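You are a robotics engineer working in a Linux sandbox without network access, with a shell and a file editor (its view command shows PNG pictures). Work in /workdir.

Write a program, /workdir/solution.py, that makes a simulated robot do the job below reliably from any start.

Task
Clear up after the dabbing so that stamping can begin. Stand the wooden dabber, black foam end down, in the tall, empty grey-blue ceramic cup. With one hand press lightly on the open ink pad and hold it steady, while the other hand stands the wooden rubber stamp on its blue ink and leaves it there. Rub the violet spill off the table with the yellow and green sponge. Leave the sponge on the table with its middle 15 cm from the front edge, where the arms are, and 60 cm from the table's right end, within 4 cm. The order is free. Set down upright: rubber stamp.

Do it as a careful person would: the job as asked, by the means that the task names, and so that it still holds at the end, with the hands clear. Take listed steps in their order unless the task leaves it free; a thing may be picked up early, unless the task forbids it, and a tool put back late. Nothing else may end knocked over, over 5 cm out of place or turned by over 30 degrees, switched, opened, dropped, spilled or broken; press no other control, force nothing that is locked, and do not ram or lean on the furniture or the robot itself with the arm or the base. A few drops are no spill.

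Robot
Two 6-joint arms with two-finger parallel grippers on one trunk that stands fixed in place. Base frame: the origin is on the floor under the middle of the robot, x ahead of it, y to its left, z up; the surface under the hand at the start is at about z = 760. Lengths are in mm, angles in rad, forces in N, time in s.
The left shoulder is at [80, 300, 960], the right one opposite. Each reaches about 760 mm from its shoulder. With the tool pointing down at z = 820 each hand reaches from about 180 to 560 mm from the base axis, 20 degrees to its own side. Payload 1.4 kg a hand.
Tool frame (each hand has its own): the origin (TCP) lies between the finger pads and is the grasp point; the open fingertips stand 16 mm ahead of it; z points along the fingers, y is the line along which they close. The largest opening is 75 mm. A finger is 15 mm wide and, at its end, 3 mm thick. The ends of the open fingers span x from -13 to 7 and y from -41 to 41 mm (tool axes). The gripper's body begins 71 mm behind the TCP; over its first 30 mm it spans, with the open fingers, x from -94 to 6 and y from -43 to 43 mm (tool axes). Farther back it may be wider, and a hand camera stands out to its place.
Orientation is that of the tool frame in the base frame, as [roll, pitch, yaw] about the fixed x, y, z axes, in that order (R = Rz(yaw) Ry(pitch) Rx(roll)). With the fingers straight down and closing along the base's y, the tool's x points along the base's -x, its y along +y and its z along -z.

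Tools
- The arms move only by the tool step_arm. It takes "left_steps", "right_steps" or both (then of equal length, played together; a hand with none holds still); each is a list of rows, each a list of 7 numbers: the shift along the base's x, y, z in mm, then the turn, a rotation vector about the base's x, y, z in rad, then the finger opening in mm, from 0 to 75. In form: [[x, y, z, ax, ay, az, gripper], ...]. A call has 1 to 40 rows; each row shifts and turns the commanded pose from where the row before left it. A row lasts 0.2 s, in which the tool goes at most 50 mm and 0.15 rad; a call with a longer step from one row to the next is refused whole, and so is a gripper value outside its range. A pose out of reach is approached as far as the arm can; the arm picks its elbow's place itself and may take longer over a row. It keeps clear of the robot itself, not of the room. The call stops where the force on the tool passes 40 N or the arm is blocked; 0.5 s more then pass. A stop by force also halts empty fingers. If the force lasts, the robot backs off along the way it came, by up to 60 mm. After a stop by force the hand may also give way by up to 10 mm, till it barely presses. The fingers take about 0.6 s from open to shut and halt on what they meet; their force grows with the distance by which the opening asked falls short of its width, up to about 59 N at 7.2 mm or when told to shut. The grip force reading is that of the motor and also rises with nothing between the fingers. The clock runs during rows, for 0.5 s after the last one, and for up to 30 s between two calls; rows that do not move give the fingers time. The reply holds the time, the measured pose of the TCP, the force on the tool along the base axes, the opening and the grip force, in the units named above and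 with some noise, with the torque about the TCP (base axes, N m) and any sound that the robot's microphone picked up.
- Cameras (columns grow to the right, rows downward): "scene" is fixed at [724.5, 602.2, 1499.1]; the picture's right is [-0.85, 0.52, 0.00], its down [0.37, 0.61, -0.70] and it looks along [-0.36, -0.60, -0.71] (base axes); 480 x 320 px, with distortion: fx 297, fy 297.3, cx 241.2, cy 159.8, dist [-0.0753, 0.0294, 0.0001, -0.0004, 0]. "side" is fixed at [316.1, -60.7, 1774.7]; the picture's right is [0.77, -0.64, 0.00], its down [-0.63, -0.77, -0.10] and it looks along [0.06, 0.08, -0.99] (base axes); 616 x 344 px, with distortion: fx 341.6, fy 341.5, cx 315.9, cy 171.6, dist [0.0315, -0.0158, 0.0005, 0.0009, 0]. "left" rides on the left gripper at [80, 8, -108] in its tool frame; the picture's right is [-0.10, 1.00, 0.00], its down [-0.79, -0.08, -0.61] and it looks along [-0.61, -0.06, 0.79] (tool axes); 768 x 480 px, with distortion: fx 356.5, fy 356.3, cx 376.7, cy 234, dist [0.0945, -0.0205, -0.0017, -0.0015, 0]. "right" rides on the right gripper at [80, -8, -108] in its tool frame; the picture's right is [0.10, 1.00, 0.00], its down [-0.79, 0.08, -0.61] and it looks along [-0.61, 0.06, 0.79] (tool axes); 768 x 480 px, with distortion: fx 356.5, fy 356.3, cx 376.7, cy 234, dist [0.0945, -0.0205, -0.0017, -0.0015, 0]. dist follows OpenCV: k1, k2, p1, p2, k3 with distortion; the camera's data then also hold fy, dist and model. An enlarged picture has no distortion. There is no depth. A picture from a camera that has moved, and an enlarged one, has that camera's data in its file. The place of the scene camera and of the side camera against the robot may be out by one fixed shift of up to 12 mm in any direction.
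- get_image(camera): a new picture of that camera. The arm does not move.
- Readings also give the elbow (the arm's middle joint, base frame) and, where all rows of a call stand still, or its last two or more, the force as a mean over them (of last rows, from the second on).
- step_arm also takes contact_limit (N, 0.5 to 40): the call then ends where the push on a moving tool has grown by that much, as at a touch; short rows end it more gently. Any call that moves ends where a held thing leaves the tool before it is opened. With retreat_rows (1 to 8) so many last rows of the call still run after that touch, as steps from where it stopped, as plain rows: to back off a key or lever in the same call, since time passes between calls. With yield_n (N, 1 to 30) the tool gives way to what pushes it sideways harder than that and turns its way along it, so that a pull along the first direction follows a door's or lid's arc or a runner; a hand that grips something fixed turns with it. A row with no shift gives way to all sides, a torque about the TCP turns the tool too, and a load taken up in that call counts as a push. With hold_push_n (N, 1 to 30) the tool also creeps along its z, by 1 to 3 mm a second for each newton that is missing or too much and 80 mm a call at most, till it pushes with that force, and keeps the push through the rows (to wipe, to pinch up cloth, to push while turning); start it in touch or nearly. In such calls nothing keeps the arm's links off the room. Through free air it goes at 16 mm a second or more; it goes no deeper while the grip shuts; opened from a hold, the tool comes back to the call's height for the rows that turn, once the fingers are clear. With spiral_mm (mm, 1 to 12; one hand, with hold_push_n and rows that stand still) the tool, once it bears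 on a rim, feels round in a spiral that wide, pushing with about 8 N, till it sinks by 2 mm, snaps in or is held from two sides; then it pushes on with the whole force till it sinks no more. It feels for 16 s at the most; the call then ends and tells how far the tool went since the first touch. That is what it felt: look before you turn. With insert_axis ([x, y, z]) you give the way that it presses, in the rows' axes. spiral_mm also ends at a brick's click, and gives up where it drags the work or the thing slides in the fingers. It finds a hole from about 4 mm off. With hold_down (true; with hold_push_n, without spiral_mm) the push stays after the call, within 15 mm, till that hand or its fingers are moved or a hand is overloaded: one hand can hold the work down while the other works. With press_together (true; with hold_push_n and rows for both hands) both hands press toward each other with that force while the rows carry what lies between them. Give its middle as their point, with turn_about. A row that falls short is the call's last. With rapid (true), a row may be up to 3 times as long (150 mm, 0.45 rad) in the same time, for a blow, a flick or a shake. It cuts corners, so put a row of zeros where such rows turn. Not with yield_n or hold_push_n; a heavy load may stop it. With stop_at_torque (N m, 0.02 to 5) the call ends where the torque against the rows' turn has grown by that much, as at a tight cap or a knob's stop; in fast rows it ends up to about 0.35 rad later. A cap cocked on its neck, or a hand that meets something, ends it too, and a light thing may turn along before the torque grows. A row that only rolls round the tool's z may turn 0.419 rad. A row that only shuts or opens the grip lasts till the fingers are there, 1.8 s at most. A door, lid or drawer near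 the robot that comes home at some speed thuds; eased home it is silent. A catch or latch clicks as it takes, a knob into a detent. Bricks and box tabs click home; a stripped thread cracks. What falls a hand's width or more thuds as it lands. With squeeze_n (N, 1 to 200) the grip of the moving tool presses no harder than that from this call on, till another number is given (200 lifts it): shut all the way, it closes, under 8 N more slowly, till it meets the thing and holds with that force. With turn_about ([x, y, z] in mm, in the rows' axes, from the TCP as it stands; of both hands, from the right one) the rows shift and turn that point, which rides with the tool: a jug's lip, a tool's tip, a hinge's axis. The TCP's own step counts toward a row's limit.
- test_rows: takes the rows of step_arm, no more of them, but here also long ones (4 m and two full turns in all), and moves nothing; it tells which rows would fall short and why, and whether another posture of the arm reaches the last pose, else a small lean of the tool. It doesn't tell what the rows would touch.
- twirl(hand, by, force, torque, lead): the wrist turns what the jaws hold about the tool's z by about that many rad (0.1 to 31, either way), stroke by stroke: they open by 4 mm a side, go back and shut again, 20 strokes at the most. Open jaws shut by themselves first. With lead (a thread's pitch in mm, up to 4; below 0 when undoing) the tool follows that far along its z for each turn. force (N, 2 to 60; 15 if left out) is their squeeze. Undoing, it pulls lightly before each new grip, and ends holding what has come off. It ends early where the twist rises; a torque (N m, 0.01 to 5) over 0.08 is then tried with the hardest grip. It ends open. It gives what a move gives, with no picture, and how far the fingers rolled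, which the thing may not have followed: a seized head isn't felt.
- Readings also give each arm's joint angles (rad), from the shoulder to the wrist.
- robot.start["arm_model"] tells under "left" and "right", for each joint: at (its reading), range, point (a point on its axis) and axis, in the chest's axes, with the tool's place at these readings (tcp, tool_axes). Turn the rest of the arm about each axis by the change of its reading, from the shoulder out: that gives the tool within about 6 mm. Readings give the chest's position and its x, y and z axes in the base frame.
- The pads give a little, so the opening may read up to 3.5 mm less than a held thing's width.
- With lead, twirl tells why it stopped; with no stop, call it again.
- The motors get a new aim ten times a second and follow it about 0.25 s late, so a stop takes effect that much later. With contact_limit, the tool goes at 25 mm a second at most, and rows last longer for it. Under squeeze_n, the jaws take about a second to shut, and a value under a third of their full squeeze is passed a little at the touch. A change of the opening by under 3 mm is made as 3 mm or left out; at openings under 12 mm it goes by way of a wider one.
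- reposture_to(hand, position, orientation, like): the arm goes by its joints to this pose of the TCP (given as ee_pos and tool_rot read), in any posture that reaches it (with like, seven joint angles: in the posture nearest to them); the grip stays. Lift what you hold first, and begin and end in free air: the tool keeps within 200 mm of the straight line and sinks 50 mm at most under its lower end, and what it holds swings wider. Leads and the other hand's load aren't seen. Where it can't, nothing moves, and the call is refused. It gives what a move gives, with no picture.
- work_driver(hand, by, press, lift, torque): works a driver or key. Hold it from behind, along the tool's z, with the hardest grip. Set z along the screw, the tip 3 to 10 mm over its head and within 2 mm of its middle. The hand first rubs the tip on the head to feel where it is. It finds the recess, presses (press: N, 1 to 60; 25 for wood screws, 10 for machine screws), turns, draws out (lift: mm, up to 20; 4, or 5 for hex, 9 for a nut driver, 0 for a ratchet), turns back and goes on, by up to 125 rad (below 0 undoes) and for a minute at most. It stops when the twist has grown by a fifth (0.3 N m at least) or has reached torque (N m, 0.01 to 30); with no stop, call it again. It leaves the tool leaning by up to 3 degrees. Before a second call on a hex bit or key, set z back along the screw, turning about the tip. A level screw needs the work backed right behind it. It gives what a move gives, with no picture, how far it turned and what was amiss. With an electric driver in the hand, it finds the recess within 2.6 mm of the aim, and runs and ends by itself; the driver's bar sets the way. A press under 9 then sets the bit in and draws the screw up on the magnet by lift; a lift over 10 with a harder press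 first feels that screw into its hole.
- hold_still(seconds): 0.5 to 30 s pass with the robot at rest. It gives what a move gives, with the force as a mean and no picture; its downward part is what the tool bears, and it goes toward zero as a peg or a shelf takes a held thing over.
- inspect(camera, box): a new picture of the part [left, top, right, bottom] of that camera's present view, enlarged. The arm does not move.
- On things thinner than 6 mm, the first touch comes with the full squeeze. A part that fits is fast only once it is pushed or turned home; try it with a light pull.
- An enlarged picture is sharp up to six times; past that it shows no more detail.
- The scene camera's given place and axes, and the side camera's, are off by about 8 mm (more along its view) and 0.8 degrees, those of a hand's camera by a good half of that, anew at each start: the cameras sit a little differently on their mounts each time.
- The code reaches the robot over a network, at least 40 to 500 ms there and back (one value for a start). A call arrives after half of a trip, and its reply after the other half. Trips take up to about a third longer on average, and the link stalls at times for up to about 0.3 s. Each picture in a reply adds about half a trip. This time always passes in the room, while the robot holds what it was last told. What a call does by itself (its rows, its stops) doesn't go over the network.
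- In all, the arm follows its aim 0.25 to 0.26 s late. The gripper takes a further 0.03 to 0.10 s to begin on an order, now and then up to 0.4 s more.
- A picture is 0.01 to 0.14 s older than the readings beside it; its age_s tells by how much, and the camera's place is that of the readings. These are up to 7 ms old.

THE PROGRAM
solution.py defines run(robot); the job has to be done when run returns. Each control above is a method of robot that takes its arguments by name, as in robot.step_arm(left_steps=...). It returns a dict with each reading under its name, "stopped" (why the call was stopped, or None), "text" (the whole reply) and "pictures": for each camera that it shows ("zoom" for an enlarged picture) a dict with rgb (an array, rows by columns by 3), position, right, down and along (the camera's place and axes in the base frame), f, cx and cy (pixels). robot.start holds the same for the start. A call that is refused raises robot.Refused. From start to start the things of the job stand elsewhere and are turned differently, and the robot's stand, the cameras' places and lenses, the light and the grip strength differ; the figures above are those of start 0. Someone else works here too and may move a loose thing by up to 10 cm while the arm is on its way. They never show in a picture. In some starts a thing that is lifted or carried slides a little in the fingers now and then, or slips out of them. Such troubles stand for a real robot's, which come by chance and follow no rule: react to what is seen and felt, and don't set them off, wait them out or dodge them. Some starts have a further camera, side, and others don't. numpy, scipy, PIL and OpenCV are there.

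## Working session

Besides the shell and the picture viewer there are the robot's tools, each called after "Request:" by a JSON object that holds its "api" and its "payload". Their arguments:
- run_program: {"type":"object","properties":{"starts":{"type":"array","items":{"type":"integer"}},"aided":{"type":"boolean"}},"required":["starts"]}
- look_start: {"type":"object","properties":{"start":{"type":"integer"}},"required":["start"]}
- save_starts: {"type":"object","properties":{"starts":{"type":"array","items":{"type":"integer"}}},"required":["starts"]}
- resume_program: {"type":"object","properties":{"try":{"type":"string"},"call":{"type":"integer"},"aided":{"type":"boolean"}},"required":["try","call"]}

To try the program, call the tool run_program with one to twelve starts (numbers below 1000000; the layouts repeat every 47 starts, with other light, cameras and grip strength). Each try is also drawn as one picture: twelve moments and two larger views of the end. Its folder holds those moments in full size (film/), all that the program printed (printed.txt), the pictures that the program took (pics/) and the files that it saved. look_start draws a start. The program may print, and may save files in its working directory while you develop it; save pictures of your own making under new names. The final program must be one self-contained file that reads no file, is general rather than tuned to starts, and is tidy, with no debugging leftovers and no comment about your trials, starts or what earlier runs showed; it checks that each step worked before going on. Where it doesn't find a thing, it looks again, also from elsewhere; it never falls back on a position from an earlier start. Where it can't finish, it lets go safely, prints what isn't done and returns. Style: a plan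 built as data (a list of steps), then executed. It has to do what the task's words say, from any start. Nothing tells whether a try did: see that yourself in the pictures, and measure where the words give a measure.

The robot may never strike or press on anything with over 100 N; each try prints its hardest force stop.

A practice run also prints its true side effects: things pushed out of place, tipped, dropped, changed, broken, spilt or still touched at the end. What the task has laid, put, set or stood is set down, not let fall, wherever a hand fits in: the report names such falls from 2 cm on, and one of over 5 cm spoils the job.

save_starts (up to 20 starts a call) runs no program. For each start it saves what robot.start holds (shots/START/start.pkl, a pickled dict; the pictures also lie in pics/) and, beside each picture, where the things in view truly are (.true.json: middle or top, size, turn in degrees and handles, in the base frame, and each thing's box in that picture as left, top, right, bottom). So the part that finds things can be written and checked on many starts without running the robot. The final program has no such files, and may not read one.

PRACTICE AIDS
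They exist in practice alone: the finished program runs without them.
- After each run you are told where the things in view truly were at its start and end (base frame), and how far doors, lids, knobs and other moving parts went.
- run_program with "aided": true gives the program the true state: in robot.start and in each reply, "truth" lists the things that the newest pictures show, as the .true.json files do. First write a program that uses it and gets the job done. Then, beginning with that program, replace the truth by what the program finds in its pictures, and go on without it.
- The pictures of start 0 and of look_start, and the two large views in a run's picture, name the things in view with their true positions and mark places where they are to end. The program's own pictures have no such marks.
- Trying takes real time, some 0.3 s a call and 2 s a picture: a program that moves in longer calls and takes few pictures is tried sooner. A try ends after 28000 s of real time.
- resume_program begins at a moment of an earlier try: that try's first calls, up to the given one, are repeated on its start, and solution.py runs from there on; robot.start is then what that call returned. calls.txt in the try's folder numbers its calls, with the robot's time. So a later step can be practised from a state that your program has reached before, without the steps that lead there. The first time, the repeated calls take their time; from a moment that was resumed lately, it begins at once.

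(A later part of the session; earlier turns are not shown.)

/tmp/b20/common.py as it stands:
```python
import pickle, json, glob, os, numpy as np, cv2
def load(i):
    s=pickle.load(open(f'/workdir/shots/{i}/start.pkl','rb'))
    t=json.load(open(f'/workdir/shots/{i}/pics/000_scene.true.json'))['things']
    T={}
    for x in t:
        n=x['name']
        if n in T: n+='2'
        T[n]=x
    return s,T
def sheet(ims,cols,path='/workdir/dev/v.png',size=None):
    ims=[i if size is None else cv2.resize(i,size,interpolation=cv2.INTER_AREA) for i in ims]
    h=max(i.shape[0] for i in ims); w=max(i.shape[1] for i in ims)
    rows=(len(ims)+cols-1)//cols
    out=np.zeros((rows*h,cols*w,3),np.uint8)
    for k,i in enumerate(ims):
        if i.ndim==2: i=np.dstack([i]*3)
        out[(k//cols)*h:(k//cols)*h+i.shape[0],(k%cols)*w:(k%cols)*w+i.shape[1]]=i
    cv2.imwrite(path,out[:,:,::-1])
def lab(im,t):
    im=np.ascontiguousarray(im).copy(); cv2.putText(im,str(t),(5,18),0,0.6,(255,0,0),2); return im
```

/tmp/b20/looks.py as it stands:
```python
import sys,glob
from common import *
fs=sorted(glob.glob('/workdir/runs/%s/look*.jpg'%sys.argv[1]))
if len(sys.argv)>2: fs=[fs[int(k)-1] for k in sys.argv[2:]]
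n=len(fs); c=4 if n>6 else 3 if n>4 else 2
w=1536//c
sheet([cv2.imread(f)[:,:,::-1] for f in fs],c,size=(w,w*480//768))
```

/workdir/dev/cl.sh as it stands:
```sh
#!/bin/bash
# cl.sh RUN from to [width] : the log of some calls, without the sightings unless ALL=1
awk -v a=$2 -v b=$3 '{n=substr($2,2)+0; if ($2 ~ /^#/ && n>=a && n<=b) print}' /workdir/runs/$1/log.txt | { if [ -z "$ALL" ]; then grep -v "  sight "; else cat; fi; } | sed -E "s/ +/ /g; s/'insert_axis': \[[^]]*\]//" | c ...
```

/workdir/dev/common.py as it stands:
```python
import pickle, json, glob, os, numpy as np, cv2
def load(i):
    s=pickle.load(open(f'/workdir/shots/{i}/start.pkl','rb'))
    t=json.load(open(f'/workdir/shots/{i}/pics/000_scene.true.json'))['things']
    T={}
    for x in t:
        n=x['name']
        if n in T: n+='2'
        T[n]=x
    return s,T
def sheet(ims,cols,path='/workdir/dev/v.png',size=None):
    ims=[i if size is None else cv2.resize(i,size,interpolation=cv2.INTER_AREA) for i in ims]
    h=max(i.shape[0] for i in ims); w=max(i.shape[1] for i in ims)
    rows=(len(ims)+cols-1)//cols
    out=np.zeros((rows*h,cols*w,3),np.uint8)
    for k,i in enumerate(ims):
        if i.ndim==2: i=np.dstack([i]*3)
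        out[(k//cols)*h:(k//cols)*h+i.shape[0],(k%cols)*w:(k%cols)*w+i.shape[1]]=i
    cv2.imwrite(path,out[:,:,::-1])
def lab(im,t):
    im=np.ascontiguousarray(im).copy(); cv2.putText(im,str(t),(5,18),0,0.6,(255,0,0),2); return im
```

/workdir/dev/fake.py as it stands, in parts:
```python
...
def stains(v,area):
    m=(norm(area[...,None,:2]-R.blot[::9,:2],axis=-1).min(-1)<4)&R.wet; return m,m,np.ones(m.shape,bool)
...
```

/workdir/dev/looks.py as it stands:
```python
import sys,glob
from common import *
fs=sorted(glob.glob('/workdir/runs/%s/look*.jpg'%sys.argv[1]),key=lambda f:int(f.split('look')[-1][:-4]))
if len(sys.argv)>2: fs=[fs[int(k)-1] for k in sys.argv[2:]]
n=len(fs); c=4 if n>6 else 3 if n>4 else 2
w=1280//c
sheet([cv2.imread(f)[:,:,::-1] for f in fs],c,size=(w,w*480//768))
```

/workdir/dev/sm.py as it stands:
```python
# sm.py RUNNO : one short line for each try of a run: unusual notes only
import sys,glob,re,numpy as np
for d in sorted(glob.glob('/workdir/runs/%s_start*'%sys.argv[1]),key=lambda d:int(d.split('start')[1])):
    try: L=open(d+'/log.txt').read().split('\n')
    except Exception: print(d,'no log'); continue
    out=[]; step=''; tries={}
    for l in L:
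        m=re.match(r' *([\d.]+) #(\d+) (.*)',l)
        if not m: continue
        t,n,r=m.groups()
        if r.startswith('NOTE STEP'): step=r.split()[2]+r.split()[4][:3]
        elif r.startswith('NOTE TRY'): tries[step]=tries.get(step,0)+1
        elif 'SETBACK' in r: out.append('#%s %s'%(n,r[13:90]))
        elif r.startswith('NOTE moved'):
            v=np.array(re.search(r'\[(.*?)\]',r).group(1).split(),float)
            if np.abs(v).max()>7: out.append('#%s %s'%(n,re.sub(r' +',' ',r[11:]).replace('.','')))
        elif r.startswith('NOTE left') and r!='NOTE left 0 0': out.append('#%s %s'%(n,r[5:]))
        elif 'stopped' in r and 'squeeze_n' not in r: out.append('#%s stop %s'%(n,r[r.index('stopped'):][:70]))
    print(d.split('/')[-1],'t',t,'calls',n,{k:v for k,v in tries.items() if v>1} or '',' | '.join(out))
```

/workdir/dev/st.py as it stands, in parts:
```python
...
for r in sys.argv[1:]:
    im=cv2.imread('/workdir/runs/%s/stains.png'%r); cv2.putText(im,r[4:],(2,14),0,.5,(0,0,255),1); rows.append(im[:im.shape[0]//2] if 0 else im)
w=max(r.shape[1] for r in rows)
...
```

Request:
{"api": "run_program", "payload": {"starts": [134,135,136,137,138,139,140,121,100,115], "aided": true}}

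```text
start 134: the program ran to its end; ended at 336 s after 198 calls; force stops 0; side effects: none; picture: runs/030_start134/film.png
truly, at the start (base frame, mm): varnish dabber middle [463.0, 189.0, 810.0], turned -66.0 degrees; brush pot middle [591.0, -82.0, 807.0], turned -40.0 degrees; rubber stamp middle [490.0, 360.0, 799.0], turned 72.0 degrees; ink pad middle [629.0, 84.0, 768.0], turned 0.0 degrees; ink pad top [629.0, 48.0, 774.0], turned 0.0 degrees; sponge middle [390.0, -275.0, 776.0]; craft table top [688.0, -50.0, 760.0], turned -90.0 degrees; yellow wide brush middle [660.0, 409.0, 765.0], turned 3.0 degrees; turntable plate middle [700.0, 280.0, 801.0], turned to -0.0 degrees (shut 0.0, open 360.0); paint rag middle [637.0, -466.0, 761.0], its own corners [[556.0, -399.0, 761.0], [575.0, -546.0, 763.0], [717.0, -531.0, 767.0], [704.0, -386.0, 762.0]], 100% lying open; painting turntable middle [700.0, 280.0, 776.0], turned -90.0 degrees; paint palette middle [694.0, -247.0, 765.0], turned -89.0 degrees; old silver disc middle [640.0, 530.0, 761.0], turned -78.0 degrees; yellow wide brush bristles middle [753.0, 414.0, 766.0], turned to 0.3 degrees (shut 0.0, open 65.0); rinse jar middle [770.0, -415.0, 805.0], turned -90.0 degrees; half-painted disc middle [746.0, -69.0, 761.0], turned 12.0 degrees
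truly, at the end (base frame, mm): varnish dabber middle [594.0, -75.0, 816.0], turned -76.0 degrees; brush pot middle [590.0, -81.0, 807.0], turned -41.0 degrees; rubber stamp middle [628.0, 46.0, 813.0], turned 0.0 degrees; ink pad middle [630.0, 82.0, 768.0], turned 0.0 degrees; ink pad top [630.0, 46.0, 774.0], turned 0.0 degrees; sponge middle [443.0, -251.0, 776.0]; craft table top [688.0, -50.0, 760.0], turned -90.0 degrees; paint rag middle [637.0, -466.0, 761.0], its own corners [[556.0, -399.0, 761.0], [575.0, -546.0, 763.0], [717.0, -531.0, 767.0], [704.0, -386.0, 762.0]], 100% lying open
truly, parts that move: turntable plate turns from 0 (shut) to 360 (open) degrees: -0 at the start, -0 to -0 on the way, -0 at the end; yellow wide brush bristles turns from 0 (shut) to 65 (open) degrees: 0.3 at the start, 0.3 to 0.3 on the way, 0.3 at the end; brown flat brush bristles turns from 0 (shut) to 65 (open) degrees: 0.2 at the start, 0.2 to 0.2 on the way, 0.2 at the end; blue round brush bristles turns from 0 (shut) to 65 (open) degrees: 0.3 at the start, 0.3 to 0.3 on the way, 0.3 at the end; red liner brush bristles turns from 0 (shut) to 65 (open) degrees: 0.8 at the start, 0.8 to 0.8 on the way, 0.8 at the end

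start 135: the program ran to its end; ended at 311 s after 178 calls; force stops 0; side effects: none; picture: runs/030_start135/film.png
truly, at the start (base frame, mm): varnish dabber middle [318.0, 72.0, 810.0], turned 177.0 degrees; brush pot middle [626.0, -39.0, 807.0], turned -120.0 degrees; rubber stamp middle [515.0, 328.0, 799.0], turned -72.0 degrees; ink pad middle [532.0, 116.0, 768.0], turned -47.0 degrees; ink pad top [506.0, 91.0, 774.0], turned -47.0 degrees; sponge middle [380.0, -230.0, 776.0]; craft table top [688.0, -50.0, 760.0], turned -90.0 degrees; yellow wide brush middle [660.0, 409.0, 765.0], turned 3.0 degrees; paint rag middle [637.0, -466.0, 761.0], its own corners [[556.0, -399.0, 761.0], [575.0, -546.0, 763.0], [717.0, -531.0, 767.0], [704.0, -386.0, 762.0]], 100% lying open; turntable plate middle [700.0, 280.0, 801.0], turned to -0.0 degrees (shut 0.0, open 360.0); paint palette middle [694.0, -247.0, 765.0], turned -89.0 degrees; painting turntable middle [700.0, 280.0, 776.0], turned -90.0 degrees; old silver disc middle [640.0, 530.0, 761.0], turned -78.0 degrees; yellow wide brush bristles middle [753.0, 414.0, 766.0], turned to 0.3 degrees (shut 0.0, open 65.0); rinse jar middle [770.0, -415.0, 805.0], turned -90.0 degrees; half-painted disc middle [746.0, -69.0, 761.0], turned 12.0 degrees
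truly, at the end (base frame, mm): varnish dabber middle [632.0, -31.0, 816.0], turned 138.0 degrees; brush pot middle [625.0, -38.0, 807.0], turned -119.0 degrees; rubber stamp middle [505.0, 89.0, 813.0], turned 132.0 degrees; ink pad middle [533.0, 117.0, 768.0], turned -46.0 degrees; ink pad top [507.0, 92.0, 774.0], turned -46.0 degrees; sponge middle [443.0, -252.0, 776.0]; craft table top [688.0, -50.0, 760.0], turned -90.0 degrees; paint rag middle [637.0, -466.0, 761.0], its own corners [[556.0, -399.0, 761.0], [575.0, -546.0, 763.0], [717.0, -531.0, 767.0], [704.0, -386.0, 762.0]], 100% lying open
truly, parts that move: turntable plate turns from 0 (shut) to 360 (open) degrees: -0 at the start, -0 to -0 on the way, -0 at the end; yellow wide brush bristles turns from 0 (shut) to 65 (open) degrees: 0.3 at the start, 0.3 to 0.3 on the way, 0.3 at the end; brown flat brush bristles turns from 0 (shut) to 65 (open) degrees: 0.2 at the start, 0.2 to 0.2 on the way, 0.2 at the end; blue round brush bristles turns from 0 (shut) to 65 (open) degrees: 0.3 at the start, 0.3 to 0.3 on the way, 0.3 at the end

start 136: the program ran to its end; ended at 385 s after 255 calls; force stops 0; side effects: none; picture: runs/030_start136/film.png
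truly, at the start (base frame, mm): varnish dabber middle [373.0, 186.0, 810.0], turned 28.0 degrees; brush pot middle [555.0, -37.0, 807.0], turned 90.0 degrees; rubber stamp middle [513.0, 244.0, 799.0], turned 94.0 degrees; ink pad middle [680.0, 125.0, 768.0], turned 179.0 degrees; ink pad top [681.0, 161.0, 774.0], turned 179.0 degrees; sponge middle [550.0, -194.0, 776.0]; craft table top [738.0, -50.0, 760.0], turned -90.0 degrees; yellow wide brush middle [710.0, 409.0, 765.0], turned 3.0 degrees; paint rag middle [687.0, -466.0, 761.0], its own corners [[606.0, -399.0, 761.0], [625.0, -546.0, 763.0], [767.0, -531.0, 767.0], [754.0, -386.0, 762.0]], 100% lying open; turntable plate middle [750.0, 280.0, 801.0], turned to -0.0 degrees (shut 0.0, open 360.0); painting turntable middle [750.0, 280.0, 776.0], turned -90.0 degrees; paint palette middle [744.0, -247.0, 765.0], turned -89.0 degrees; old silver disc middle [690.0, 530.0, 761.0], turned -78.0 degrees; yellow wide brush bristles middle [803.0, 414.0, 766.0], turned to 0.3 degrees (shut 0.0, open 65.0); rinse jar middle [820.0, -415.0, 805.0], turned -90.0 degrees
truly, at the end (base frame, mm): varnish dabber middle [561.0, -31.0, 816.0], turned -25.0 degrees; brush pot middle [560.0, -34.0, 807.0], turned 81.0 degrees; rubber stamp middle [692.0, 157.0, 813.0], turned 1.0 degrees; ink pad middle [682.0, 126.0, 768.0], turned 179.0 degrees; ink pad top [682.0, 162.0, 774.0], turned 179.0 degrees; sponge middle [504.0, -253.0, 776.0]; craft table top [738.0, -50.0, 760.0], turned -90.0 degrees
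truly, parts that move: turntable plate turns from 0 (shut) to 360 (open) degrees: -0 at the start, -0 to -0 on the way, -0 at the end; yellow wide brush bristles turns from 0 (shut) to 65 (open) degrees: 0.3 at the start, 0.3 to 0.3 on the way, 0.3 at the end; brown flat brush bristles turns from 0 (shut) to 65 (open) degrees: 0.2 at the start, 0.2 to 0.2 on the way, 0.2 at the end; red liner brush bristles turns from 0 (shut) to 65 (open) degrees: 0.8 at the start, 0.8 to 0.8 on the way, 0.8 at the end

start 137: the program ran to its end; ended at 494 s after 325 calls; force stops 0; side effects: none; picture: runs/030_start137/film.png
truly, at the start (base frame, mm): varnish dabber middle [405.0, 166.0, 810.0], turned 12.0 degrees; brush pot middle [603.0, -32.0, 807.0], turned 103.0 degrees; rubber stamp middle [384.0, 237.0, 799.0], turned -69.0 degrees; ink pad middle [615.0, 114.0, 768.0], turned -15.0 degrees; ink pad top [606.0, 79.0, 774.0], turned -15.0 degrees; sponge middle [558.0, -230.0, 776.0]; craft table top [738.0, -50.0, 760.0], turned -90.0 degrees; paint rag middle [687.0, -466.0, 761.0], its own corners [[606.0, -399.0, 761.0], [625.0, -546.0, 763.0], [767.0, -531.0, 767.0], [754.0, -386.0, 762.0]], 100% lying open; yellow wide brush middle [710.0, 409.0, 765.0], turned 3.0 degrees; turntable plate middle [750.0, 280.0, 801.0], turned to -0.0 degrees (shut 0.0, open 360.0); paint palette middle [744.0, -247.0, 765.0], turned -89.0 degrees; painting turntable middle [750.0, 280.0, 776.0], turned -90.0 degrees; old silver disc middle [690.0, 530.0, 761.0], turned -78.0 degrees; yellow wide brush bristles middle [803.0, 414.0, 766.0], turned to 0.3 degrees (shut 0.0, open 65.0); rinse jar middle [820.0, -415.0, 805.0], turned -90.0 degrees
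truly, at the end (base frame, mm): varnish dabber middle [607.0, -31.0, 816.0], turned 3.0 degrees; brush pot middle [602.0, -32.0, 807.0], turned 103.0 degrees; rubber stamp middle [605.0, 83.0, 813.0], turned -14.0 degrees; ink pad middle [614.0, 113.0, 768.0], turned -14.0 degrees; ink pad top [606.0, 78.0, 774.0], turned -14.0 degrees; sponge middle [486.0, -251.0, 776.0]; craft table top [738.0, -50.0, 760.0], turned -90.0 degrees
truly, parts that move: turntable plate turns from 0 (shut) to 360 (open) degrees: -0 at the start, -0 to -0 on the way, -0 at the end; yellow wide brush bristles turns from 0 (shut) to 65 (open) degrees: 0.3 at the start, 0.3 to 0.3 on the way, 0.3 at the end; brown flat brush bristles turns from 0 (shut) to 65 (open) degrees: 0.2 at the start, 0.2 to 0.2 on the way, 0.2 at the end; blue round brush bristles turns from 0 (shut) to 65 (open) degrees: 0.3 at the start, 0.3 to 0.3 on the way, 0.3 at the end; red liner brush bristles turns from 0 (shut) to 65 (open) degrees: 0.8 at the start, 0.8 to 0.8 on the way, 0.8 at the end
stand the dabber in the cup: the cup is not where it was seen

start 138: the program ran to its end; ended at 340 s after 185 calls; force stops 0; side effects: none; picture: runs/030_start138/film.png
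truly, at the start (base frame, mm): varnish dabber middle [462.0, 74.0, 810.0], turned -141.0 degrees; brush pot middle [706.0, -66.0, 807.0], turned 17.0 degrees; rubber stamp middle [595.0, 263.0, 799.0], turned -103.0 degrees; ink pad middle [684.0, 139.0, 768.0], turned 104.0 degrees; ink pad top [719.0, 147.0, 774.0], turned 104.0 degrees; sponge middle [507.0, -287.0, 776.0]; craft table top [788.0, -50.0, 760.0], turned -90.0 degrees; paint rag middle [737.0, -466.0, 761.0], its own corners [[656.0, -399.0, 761.0], [675.0, -546.0, 763.0], [817.0, -531.0, 767.0], [804.0, -386.0, 762.0]], 100% lying open; yellow wide brush middle [760.0, 409.0, 765.0], turned 3.0 degrees; turntable plate middle [800.0, 280.0, 801.0], turned to -0.0 degrees (shut 0.0, open 360.0); paint palette middle [794.0, -247.0, 765.0], turned -89.0 degrees; painting turntable middle [800.0, 280.0, 776.0], turned -90.0 degrees; old silver disc middle [740.0, 530.0, 761.0], turned -78.0 degrees
truly, at the end (base frame, mm): varnish dabber middle [714.0, -59.0, 816.0], turned -135.0 degrees; brush pot middle [707.0, -64.0, 807.0], turned 18.0 degrees; rubber stamp middle [721.0, 145.0, 813.0], turned -77.0 degrees; ink pad middle [684.0, 139.0, 768.0], turned 104.0 degrees; ink pad top [719.0, 147.0, 774.0], turned 104.0 degrees; sponge middle [543.0, -247.0, 776.0]; craft table top [788.0, -50.0, 760.0], turned -90.0 degrees
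truly, parts that move: turntable plate turns from 0 (shut) to 360 (open) degrees: -0 at the start, -0 to -0 on the way, -0 at the end; brown flat brush bristles turns from 0 (shut) to 65 (open) degrees: 0.2 at the start, 0.2 to 0.2 on the way, 0.2 at the end; yellow wide brush bristles turns from 0 (shut) to 65 (open) degrees: 0.3 at the start, 0.3 to 0.3 on the way, 0.3 at the end; red liner brush bristles turns from 0 (shut) to 65 (open) degrees: 0.8 at the start, 0.8 to 0.8 on the way, 0.8 at the end

start 139: the program ran to its end; ended at 293 s after 184 calls; force stops 0; side effects: none; picture: runs/030_start139/film.png
truly, at the start (base frame, mm): varnish dabber middle [506.0, 78.0, 810.0], turned -26.0 degrees; brush pot middle [547.0, -47.0, 807.0], turned -176.0 degrees; rubber stamp middle [421.0, 245.0, 799.0], turned -156.0 degrees; ink pad middle [624.0, 148.0, 768.0], turned 158.0 degrees; ink pad top [638.0, 182.0, 774.0], turned 158.0 degrees; sponge middle [422.0, -149.0, 776.0]; craft table top [738.0, 0.0, 760.0], turned -90.0 degrees; paint rag middle [687.0, -416.0, 761.0], its own corners [[606.0, -349.0, 761.0], [625.0, -496.0, 763.0], [767.0, -481.0, 767.0], [754.0, -336.0, 762.0]], 100% lying open; turntable plate middle [750.0, 330.0, 801.0], turned to -0.0 degrees (shut 0.0, open 360.0); painting turntable middle [750.0, 330.0, 776.0], turned -90.0 degrees; yellow wide brush middle [710.0, 459.0, 765.0], turned 3.0 degrees; paint palette middle [744.0, -197.0, 765.0], turned -89.0 degrees; old silver disc middle [690.0, 580.0, 761.0], turned -78.0 degrees; rinse jar middle [820.0, -365.0, 805.0], turned -90.0 degrees
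truly, at the end (base frame, mm): varnish dabber middle [547.0, -45.0, 816.0], turned -30.0 degrees; brush pot middle [546.0, -46.0, 807.0], turned -175.0 degrees; rubber stamp middle [645.0, 184.0, 813.0], turned 158.0 degrees; ink pad middle [628.0, 151.0, 768.0], turned 158.0 degrees; ink pad top [641.0, 185.0, 774.0], turned 158.0 degrees; sponge middle [500.0, -196.0, 776.0]; craft table top [738.0, 0.0, 760.0], turned -90.0 degrees
truly, parts that move: turntable plate turns from 0 (shut) to 360 (open) degrees: -0 at the start, -0 to -0 on the way, -0 at the end; brown flat brush bristles turns from 0 (shut) to 65 (open) degrees: 0.2 at the start, 0.2 to 0.2 on the way, 0.2 at the end; yellow wide brush bristles turns from 0 (shut) to 65 (open) degrees: 0.3 at the start, 0.3 to 0.3 on the way, 0.3 at the end; red liner brush bristles turns from 0 (shut) to 65 (open) degrees: 0.8 at the start, 0.8 to 0.8 on the way, 0.8 at the end

start 140: the program ran to its end; ended at 271 s after 189 calls; force stops 0; side effects: none; picture: runs/030_start140/film.png
truly, at the start (base frame, mm): varnish dabber middle [432.0, 141.0, 810.0], turned 13.0 degrees; brush pot middle [603.0, -134.0, 807.0], turned -138.0 degrees; rubber stamp middle [600.0, 238.0, 799.0], turned 12.0 degrees; ink pad middle [605.0, 29.0, 768.0], turned 59.0 degrees; ink pad top [636.0, 10.0, 774.0], turned 59.0 degrees; sponge middle [542.0, -290.0, 776.0]; craft table top [738.0, -100.0, 760.0], turned -90.0 degrees; yellow wide brush middle [710.0, 359.0, 765.0], turned 3.0 degrees; paint palette middle [744.0, -297.0, 765.0], turned -89.0 degrees; old silver disc middle [690.0, 480.0, 761.0], turned -78.0 degrees; turntable plate middle [750.0, 230.0, 801.0], turned to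 -0.0 degrees (shut 0.0, open 360.0); painting turntable middle [750.0, 230.0, 776.0], turned -90.0 degrees; paint rag middle [687.0, -516.0, 761.0], its own corners [[606.0, -449.0, 761.0], [625.0, -596.0, 763.0], [767.0, -581.0, 767.0], [754.0, -436.0, 762.0]], 100% lying open; yellow wide brush bristles middle [803.0, 364.0, 766.0], turned to 0.3 degrees (shut 0.0, open 65.0); sanding block middle [700.0, 610.0, 775.0], turned -5.0 degrees
truly, at the end (base frame, mm): varnish dabber middle [609.0, -129.0, 816.0], turned 16.0 degrees; brush pot middle [603.0, -134.0, 807.0], turned -138.0 degrees; rubber stamp middle [641.0, 6.0, 813.0], turned 60.0 degrees; ink pad middle [604.0, 28.0, 768.0], turned 59.0 degrees; ink pad top [635.0, 9.0, 774.0], turned 59.0 degrees; sponge middle [496.0, -301.0, 776.0]; craft table top [738.0, -100.0, 760.0], turned -90.0 degrees
truly, parts that move: turntable plate turns from 0 (shut) to 360 (open) degrees: -0 at the start, -0 to -0 on the way, -0 at the end; yellow wide brush bristles turns from 0 (shut) to 65 (open) degrees: 0.3 at the start, 0.3 to 0.3 on the way, 0.3 at the end; brown flat brush bristles turns from 0 (shut) to 65 (open) degrees: 0.2 at the start, 0.2 to 0.2 on the way, 0.2 at the end; red liner brush bristles turns from 0 (shut) to 65 (open) degrees: 0.8 at the start, 0.8 to 0.8 on the way, 0.8 at the end

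start 121: the program ran to its end; ended at 299 s after 187 calls; force stops 0; side effects: none; picture: runs/030_start121/film.png
truly, at the start (base frame, mm): varnish dabber middle [422.0, 251.0, 810.0], turned -128.0 degrees; brush pot middle [626.0, -92.0, 807.0], turned -6.0 degrees; rubber stamp middle [579.0, 226.0, 799.0], turned -101.0 degrees; ink pad middle [498.0, 101.0, 768.0], turned 72.0 degrees; ink pad top [533.0, 90.0, 774.0], turned 72.0 degrees; sponge middle [440.0, -193.0, 776.0]; craft table top [688.0, -50.0, 760.0], turned -90.0 degrees; yellow wide brush middle [660.0, 409.0, 765.0], turned 3.0 degrees; turntable plate middle [700.0, 280.0, 801.0], turned to -0.0 degrees (shut 0.0, open 360.0); paint rag middle [637.0, -466.0, 761.0], its own corners [[556.0, -399.0, 761.0], [575.0, -546.0, 763.0], [717.0, -531.0, 767.0], [704.0, -386.0, 762.0]], 100% lying open; paint palette middle [694.0, -247.0, 765.0], turned -89.0 degrees; painting turntable middle [700.0, 280.0, 776.0], turned -90.0 degrees; old silver disc middle [640.0, 530.0, 761.0], turned -78.0 degrees; yellow wide brush bristles middle [753.0, 414.0, 766.0], turned to 0.3 degrees (shut 0.0, open 65.0); rinse jar middle [770.0, -415.0, 805.0], turned -90.0 degrees; half-painted disc middle [746.0, -69.0, 761.0], turned 12.0 degrees
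truly, at the end (base frame, mm): varnish dabber middle [635.0, -87.0, 816.0], turned -154.0 degrees; brush pot middle [626.0, -93.0, 807.0], turned -4.0 degrees; rubber stamp middle [532.0, 90.0, 813.0], turned -107.0 degrees; ink pad middle [497.0, 100.0, 768.0], turned 74.0 degrees; ink pad top [532.0, 90.0, 774.0], turned 74.0 degrees; sponge middle [443.0, -259.0, 776.0]; craft table top [688.0, -50.0, 760.0], turned -90.0 degrees; paint rag middle [637.0, -466.0, 761.0], its own corners [[556.0, -399.0, 761.0], [575.0, -546.0, 763.0], [717.0, -531.0, 767.0], [704.0, -386.0, 762.0]], 100% lying open
truly, parts that move: turntable plate turns from 0 (shut) to 360 (open) degrees: -0 at the start, -0 to -0 on the way, -0 at the end; yellow wide brush bristles turns from 0 (shut) to 65 (open) degrees: 0.3 at the start, 0.3 to 0.3 on the way, 0.3 at the end; brown flat brush bristles turns from 0 (shut) to 65 (open) degrees: 0.2 at the start, 0.2 to 0.2 on the way, 0.2 at the end; red liner brush bristles turns from 0 (shut) to 65 (open) degrees: 0.8 at the start, 0.8 to 0.8 on the way, 0.8 at the end; blue round brush bristles turns from 0 (shut) to 65 (open) degrees: 0.3 at the start, 0.3 to 0.3 on the way, 0.3 at the end

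start 100: the program ran to its end; ended at 369 s after 193 calls; force stops 0; side effects: none; picture: runs/030_start100/film.png
truly, at the start (base frame, mm): varnish dabber middle [383.0, 154.0, 810.0], turned 107.0 degrees; brush pot middle [614.0, -72.0, 807.0], turned 68.0 degrees; rubber stamp middle [536.0, 298.0, 799.0], turned 74.0 degrees; ink pad middle [607.0, 79.0, 768.0], turned 127.0 degrees; ink pad top [636.0, 101.0, 774.0], turned 127.0 degrees; sponge middle [436.0, -279.0, 776.0]; craft table top [738.0, -50.0, 760.0], turned -90.0 degrees; paint rag middle [687.0, -466.0, 761.0], its own corners [[606.0, -399.0, 761.0], [625.0, -546.0, 763.0], [767.0, -531.0, 767.0], [754.0, -386.0, 762.0]], 100% lying open; yellow wide brush middle [710.0, 409.0, 765.0], turned 3.0 degrees; turntable plate middle [750.0, 280.0, 801.0], turned to -0.0 degrees (shut 0.0, open 360.0); paint palette middle [744.0, -247.0, 765.0], turned -89.0 degrees; painting turntable middle [750.0, 280.0, 776.0], turned -90.0 degrees; old silver disc middle [690.0, 530.0, 761.0], turned -78.0 degrees; yellow wide brush bristles middle [803.0, 414.0, 766.0], turned to 0.3 degrees (shut 0.0, open 65.0); rinse jar middle [820.0, -415.0, 805.0], turned -90.0 degrees
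truly, at the end (base frame, mm): varnish dabber middle [626.0, -62.0, 816.0], turned 16.0 degrees; brush pot middle [615.0, -71.0, 807.0], turned 68.0 degrees; rubber stamp middle [637.0, 105.0, 813.0], turned -55.0 degrees; ink pad middle [611.0, 81.0, 768.0], turned 127.0 degrees; ink pad top [640.0, 103.0, 774.0], turned 127.0 degrees; sponge middle [495.0, -255.0, 776.0]; craft table top [738.0, -50.0, 760.0], turned -90.0 degrees
truly, parts that move: turntable plate turns from 0 (shut) to 360 (open) degrees: -0 at the start, -0 to -0 on the way, -0 at the end; yellow wide brush bristles turns from 0 (shut) to 65 (open) degrees: 0.3 at the start, 0.3 to 0.3 on the way, 0.3 at the end; brown flat brush bristles turns from 0 (shut) to 65 (open) degrees: 0.2 at the start, 0.2 to 0.2 on the way, 0.2 at the end; red liner brush bristles turns from 0 (shut) to 65 (open) degrees: 0.8 at the start, 0.8 to 0.8 on the way, 0.8 at the end

start 115: the program ran to its end; ended at 474 s after 270 calls; force stops 0; side effects: none; picture: runs/030_start115/film.png
truly, at the start (base frame, mm): varnish dabber middle [529.0, 24.0, 810.0], turned -106.0 degrees; brush pot middle [585.0, -103.0, 807.0], turned 83.0 degrees; rubber stamp middle [584.0, 277.0, 799.0], turned 87.0 degrees; ink pad middle [675.0, 119.0, 768.0], turned 95.0 degrees; ink pad top [711.0, 122.0, 774.0], turned 95.0 degrees; sponge middle [511.0, -234.0, 776.0]; craft table top [738.0, -50.0, 760.0], turned -90.0 degrees; paint rag middle [687.0, -466.0, 761.0], its own corners [[606.0, -399.0, 761.0], [625.0, -546.0, 763.0], [767.0, -531.0, 767.0], [754.0, -386.0, 762.0]], 100% lying open; yellow wide brush middle [710.0, 409.0, 765.0], turned 3.0 degrees; turntable plate middle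 [750.0, 280.0, 801.0], turned to -0.0 degrees (shut 0.0, open 360.0); paint palette middle [744.0, -247.0, 765.0], turned -89.0 degrees; painting turntable middle [750.0, 280.0, 776.0], turned -90.0 degrees; old silver disc middle [690.0, 530.0, 761.0], turned -78.0 degrees; yellow wide brush bristles middle [803.0, 414.0, 766.0], turned to 0.3 degrees (shut 0.0, open 65.0); rinse jar middle [820.0, -415.0, 805.0], turned -90.0 degrees
truly, at the end (base frame, mm): varnish dabber middle [588.0, -97.0, 816.0], turned -110.0 degrees; brush pot middle [585.0, -101.0, 807.0], turned 80.0 degrees; rubber stamp middle [716.0, 120.0, 813.0], turned 93.0 degrees; ink pad middle [676.0, 120.0, 768.0], turned 95.0 degrees; ink pad top [712.0, 123.0, 774.0], turned 95.0 degrees; sponge middle [499.0, -258.0, 776.0]; craft table top [738.0, -50.0, 760.0], turned -90.0 degrees
truly, parts that move: turntable plate turns from 0 (shut) to 360 (open) degrees: -0 at the start, -0 to -0 on the way, -0 at the end; yellow wide brush bristles turns from 0 (shut) to 65 (open) degrees: 0.3 at the start, 0.3 to 0.3 on the way, 0.3 at the end; brown flat brush bristles turns from 0 (shut) to 65 (open) degrees: 0.2 at the start, 0.2 to 0.2 on the way, 0.2 at the end; blue round brush bristles turns from 0 (shut) to 65 (open) degrees: 0.3 at the start, 0.3 to 0.3 on the way, 0.3 at the end; red liner brush bristles turns from 0 (shut) to 65 (open) degrees: 0.8 at the start, 0.8 to 0.8 on the way, 0.8 at the end
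```

```bash
cd /workdir/dev && python3 sm.py 030
```

```text
030_start100 t 368.7 calls 193  #147 left 1 6
030_start115 t 473.3 calls 270 {'rubspi': 2} #148 left 19 46
030_start121 t 298.8 calls 187  
030_start134 t 336.3 calls 198  #153 left 0 2
030_start135 t 311.3 calls 178  #131 left 0 8
030_start136 t 385.3 calls 255 {'rubspi': 2} #132 left 23 183
030_start137 t 493.4 calls 325 {'standdab': 2, 'rubspi': 2} #58 the cup is not where it was seen | #204 left 4 29
030_start138 t 339.6 calls 185  #136 left 0 2
030_start139 t 293.3 calls 184  
030_start140 t 271.4 calls 189  
```

```bash
cd /workdir/dev && ./cl.sh 030_start137 28 62 190 | cut -c1-190; python3 - <<'E'
import cv2,numpy as np
rows=[]
for r in ['030_start100','030_start135','027_start128','030_start134','030_start137']:
    im=cv2.imread('/workdir/runs/%s/stains.png'%r); h=im.shape[0]//2
    n=im.shape[1]//h
    row=np.hstack([im[:h,:h*2],im[:h,-4*h:]]).copy(); cv2.putText(row,r[4:],(2,14),0,.5,(0,0,255),1); rows.append(row)
cv2.imwrite('v.png',np.vstack(rows))
E
```

```text
 29.8 #28 r 1 [-1.7 -1.4 -1.7] -> [407.6 160.4 847.9] F [-4.2 -4.6 0.5] w 46.0 0.0 
 32.1 #29 r 5 [0. 0. 0.] -> [407.5 161.7 847.4] F [ 0.7 -0.2 0.8] w 8.0 39.4 {'squeeze_n': 35} 
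 33.9 #30 r 5 [-0. -0. 40.1] -> [405.2 158.8 871.4] F [-0.1 -0.8 -2.4] w 8.0 39.9 
 35.0 #31 r 2 [ 2.3 2.9 16.1] -> [406.9 160.9 885.9] F [-3.9 -3.1 -2.6] w 8.0 39.5 
 37.6 #32 r 9 [ 88.5 -189.6 35.3] -> [495.2 -24. 924.3] F [-1.2 -0.6 -2.8] w 8.0 39.8 
 37.6 #33 look 6 right cup 0.68 cam [ 0.8 -0.2 0.8] [ 0.7 -0.4 0.4 -0.8 -1.4 -0.8] load 0.65 at [69. 0.3 56.2] axis [-76.9 -0.4 -63.9] err [ 1.8 -3.9 0.8]
 40.6 #34 r 9 [110.2 -10.7 42.1] -> [603.8 -36.4 979.9] F [-2.3 -0.2 1. ] w 8.0 39.4 
 41.8 #35 r 1 [ 1.6 1.7 -13.5] -> [605.1 -33.7 965. ] F [-13.1 -4.5 -4. ] w 8.0 39.0 
 41.8 #36 look 7 right None 0.00 cam [ 0.4 -0.1 0.5] [ 0.7 -0.4 0.4 -0.8 -1.4 -0.8] load 0.63 at [69. 0.3 56.2] axis [-76.9 -0.4 -63.9] err [ 2.4 -2.4 -1.8]
 44.2 #37 r 6 [-105.5 18.6 -19.2] -> [506.6 -17.9 936.2] F [9.5 4. 1.7] w 8.0 39.1 
 45.1 #38 r 1 [-7. 2.8 9.6] -> [500. -15.7 947.9] F [9.1 3.4 2. ] w 8.0 39.6 
 45.1 #39 look 8 right cup 0.00 cam [ 0.7 -0.6 -1.2] [ 0.7 -0.6 0.7 -1.2 -1.5 -0.5] load 0.63 at [69. 0.3 56.2] axis [-76.9 -0.4 -63.9] err [ 1.7 -2.2 -0.9]
 48.3 #40 r 9 [-26.5 108.4 3. ] -> [468. 91.2 959. ] F [ -9. -10. -5.4] w 8.0 39.3 
 48.3 #41 look 9 right cup 0.00 cam [ 0.3 -0.2 -0.5] [ 0.7 -0.6 0.7 -1.2 -1.5 -0.5] load 0.65 at [69. 0.3 56.2] axis [-76.9 -0.4 -63.9] err [ 0.1 -2.6 -0.1]
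 53.9 #42 r 22 [-209.7 -418.6 13.2] -> [ 262.9 -324.8 967.9] F [4.4 1.1 0.9] w 8.0 39.6 
 58.7 #46 r 15 [323.7 130.7 -30. ] -> [ 575.8 -196.1 940.6] F [-10.4 -1.4 -2.1] w 8.0 39.6 
 58.7 #47 look 10 right cup 0.48 cam [ 0.2 -1.1 0.4] [ 0.6 -0.6 0.6 -1.2 -1.5 -0.5] load 0.64 at [69. 0.3 56.2] axis [-76.9 -0.4 -63.9] err [ 2.2 -1.6 -0.3]
 62.0 #48 r 10 [ 26.7 163.4 25.1] -> [605.5 -32.5 967.9] F [-8.6 -4.2 -0.9] w 8.0 39.1 
 62.0 #49 look 11 right None 0.00 cam [ 0.1 -0.6 0.2] [ 0.6 -0.6 0.6 -1.2 -1.5 -0.5] load 0.68 at [69. 0.3 56.2] axis [-76.9 -0.4 -63.9] err [ 3. -1.7 0. ]
 64.4 #50 r 6 [-106.3 11.8 -19.7] -> [506.2 -19.2 938.6] F [11.8 3.7 2.2] w 8.0 39.0 
 64.4 #51 look 12 right cup 0.00 cam [ 0.6 -0.2 -1.6] [ 0.6 -0.5 0.8 -1.5 -1.5 -0.4] load 0.63 at [69. 0.3 56.2] axis [-76.9 -0.4 -63.9] err [ 2.9 -1.4 -2. ]
 67.6 #52 r 9 [-32.9 104.2 13.1] -> [469.3 82.5 958.8] F [-8.6 -9.9 -3.8] w 8.0 39.4 
 67.6 #53 look 13 right cup 0.35 cam [ 0.3 -0. 0.6] [ 0.7 -0.6 0.7 -1.5 -1.7 -0.4] load 0.66 at [69. 0.3 56.2] axis [-76.9 -0.4 -63.9] err [ 2.7 -2.3 2.4]
 70.5 #54 r 8 [ 36.7 -137.2 -34.6] -> [508.3 -50.3 926.4] F [-4.6 -1.5 -1.4] w 8.0 39.2 
 70.5 #55 look 14 right cup 0.65 cam [-0.1 -1.1 0.7] [ 0.6 -0.6 0.6 -1.3 -1.6 -0.4] load 0.63 at [69. 0.3 56.2] axis [-76.9 -0.4 -63.9] err [ 3.7 -5. 1.3]
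 73.8 #56 r 10 [99.1 17.5 38.5] -> [601.2 -35.4 961.6] F [-8.3 -2.7 -1.4] w 8.0 39.1 
 74.7 #57 r 1 [6.2 2.6 3.3] -> [610. -31.9 968.5] F [-8.1 -3.2 -3.3] w 8.0 38.8 
 74.7 #58 look 15 right None 0.00 cam [-0. -0.5 0.3] [ 0.6 -0.6 0.6 -1.3 -1.6 -0.4] load 0.63 at [69. 0.3 56.2] axis [-76.9 -0.4 -63.9] err [ 2.2 -1.1 0.3]
 74.7 #58 NOTE SETBACK the cup is not where it was seen
```

View /workdir/dev/v.png

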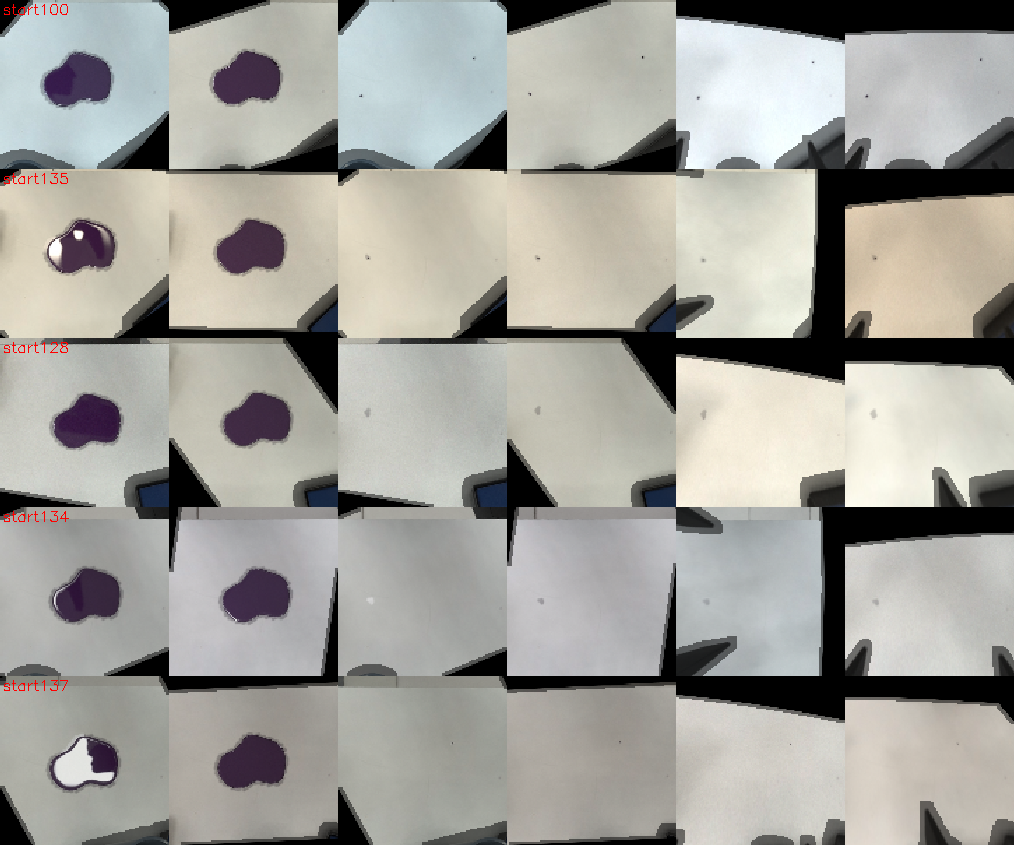

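```bash
cd /workdir/dev && ALL=1 ./cl.sh 030_start137 33 60 170 | grep -v " r " | cut -c1-150 | grep -v "dabber\b.*OK\|stamp\|sponge\|pad"; python3 looks.py 030_start137 6 7 8 9 11 15
```

```text
 37.6 #33 sight right cup OK [0.81, 0.84, 2.85] [-1.3 -1.6 -1.8] err [3.2 0.5 0.5] tilt 0
 37.6 #33 look 6 right cup 0.68 cam [ 0.8 -0.2 0.8] [ 0.7 -0.4 0.4 -0.8 -1.4 -0.8] load 0.65 at [69. 0.3 56.2] axis [-76.9 -0.4 -63.9] err [ 1.8 -3.9 
 41.8 #36 look 7 right None 0.00 cam [ 0.4 -0.1 0.5] [ 0.7 -0.4 0.4 -0.8 -1.4 -0.8] load 0.63 at [69. 0.3 56.2] axis [-76.9 -0.4 -63.9] err [ 2.4 -2.4
 41.8 #36 sight right cup NO [0.0, 0.0, 0.0] [0. 0. 0.] err [3.2 0.5 0.5] tilt 0
 41.8 #36 sight right cup OK [0.79, 0.51, 11.49] [ 4.6 6.5 -11.4] err [ 35.2 110.3 14.5] tilt 0
 45.1 #39 sight right cup NO [0.19, 0.67, 37.0] [-12. -3.9 -6.9] err [ 33.2 106.4 14.5] tilt 0
 45.1 #39 sight right cup NO [0.22, 0.64, 9.22] [ -6.8 -11.6 -5.8] err [ 17. 121. 14.5] tilt 0
 45.1 #39 look 8 right cup 0.00 cam [ 0.7 -0.6 -1.2] [ 0.7 -0.6 0.7 -1.2 -1.5 -0.5] load 0.63 at [69. 0.3 56.2] axis [-76.9 -0.4 -63.9] err [ 1.7 -2.2
 48.3 #41 sight right cup NO [0.24, 0.76, 26.49] [-29. -21.7 6.5] err [ 33.2 106.4 14.5] tilt 0
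 48.3 #41 look 9 right cup 0.00 cam [ 0.3 -0.2 -0.5] [ 0.7 -0.6 0.7 -1.2 -1.5 -0.5] load 0.65 at [69. 0.3 56.2] axis [-76.9 -0.4 -63.9] err [ 0.1 -2.6
 53.9 #43 sight scene cup NO [0.0, 0.0, 0.0] [0. 0. 0.] err [ 33.2 106.4 14.5] tilt 0
 53.9 #44 sight scene cup OK [0.68, 0.56, 0.78] [ 1.4 1.6 -4.3] err [ 0.4 -0.5 0.5] tilt 0
 53.9 #45 sight side cup NO [0.43, 1.0, 4.81] [-0.9 -1.4 8.3] err [ 0.4 -0.5 0.5] tilt 0
 58.7 #47 sight right cup OK [0.74, 0.65, 1.08] [ 1.1 3.9 -2.2] err [1.1 0.3 0.5] tilt 0
 58.7 #47 look 10 right cup 0.48 cam [ 0.2 -1.1 0.4] [ 0.6 -0.6 0.6 -1.2 -1.5 -0.5] load 0.64 at [69. 0.3 56.2] axis [-76.9 -0.4 -63.9] err [ 2.2 -1.6
 62.0 #49 look 11 right None 0.00 cam [ 0.1 -0.6 0.2] [ 0.6 -0.6 0.6 -1.2 -1.5 -0.5] load 0.68 at [69. 0.3 56.2] axis [-76.9 -0.4 -63.9] err [ 3. -1.7
 62.0 #49 sight right cup NO [0.0, 0.0, 0.0] [0. 0. 0.] err [1.1 0.3 0.5] tilt 0
 62.0 #49 sight right cup OK [0.86, 0.42, 9.84] [ -2.9 -10.2 -5.4] err [ 37.1 102.1 14.5] tilt 0
 64.4 #51 sight right cup NO [0.17, 0.68, 38.49] [-13.7 -7. -5.2] err [34.2 97.4 14.5] tilt 0
 64.4 #51 sight right cup NO [0.23, 0.64, 7.55] [-11. -12.9 -3.9] err [ 16.5 111.9 14.5] tilt 0
 64.4 #51 look 12 right cup 0.00 cam [ 0.6 -0.2 -1.6] [ 0.6 -0.5 0.8 -1.5 -1.5 -0.4] load 0.63 at [69. 0.3 56.2] axis [-76.9 -0.4 -63.9] err [ 2.9 -1.
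 67.6 #53 sight right cup NO [0.24, 0.76, 19.91] [-27.7 -16.2 6.3] err [34.2 97.4 14.5] tilt 0
 67.6 #53 sight right cup OK [0.85, 0.41, 3.05] [-26.7 -2.5 -6.6] err [11.3 -0.7 0.5] tilt 0
 67.6 #53 look 13 right cup 0.35 cam [ 0.3 -0. 0.6] [ 0.7 -0.6 0.7 -1.5 -1.7 -0.4] load 0.66 at [69. 0.3 56.2] axis [-76.9 -0.4 -63.9] err [ 2.7 -2.3 
 70.5 #55 sight right cup OK [0.86, 0.76, 2.92] [-2.2 3.6 -4.2] err [6.1 0.6 0.5] tilt 0
 70.5 #55 look 14 right cup 0.65 cam [-0.1 -1.1 0.7] [ 0.6 -0.6 0.6 -1.3 -1.6 -0.4] load 0.63 at [69. 0.3 56.2] axis [-76.9 -0.4 -63.9] err [ 3.7 -5. 
 74.7 #58 look 15 right None 0.00 cam [-0. -0.5 0.3] [ 0.6 -0.6 0.6 -1.3 -1.6 -0.4] load 0.63 at [69. 0.3 56.2] axis [-76.9 -0.4 -63.9] err [ 2.2 -1.1
 74.7 #58 sight right cup NO [0.0, 0.0, 0.0] [0. 0. 0.] err [6.1 0.6 0.5] tilt 0
 74.7 #58 sight right cup OK [0.78, 0.51, 14.58] [ 5.6 8.4 -13.9] err [ 46.2 119.4 14.5] tilt 0
 74.7 #58 NOTE SETBACK the cup is not where it was seen
```

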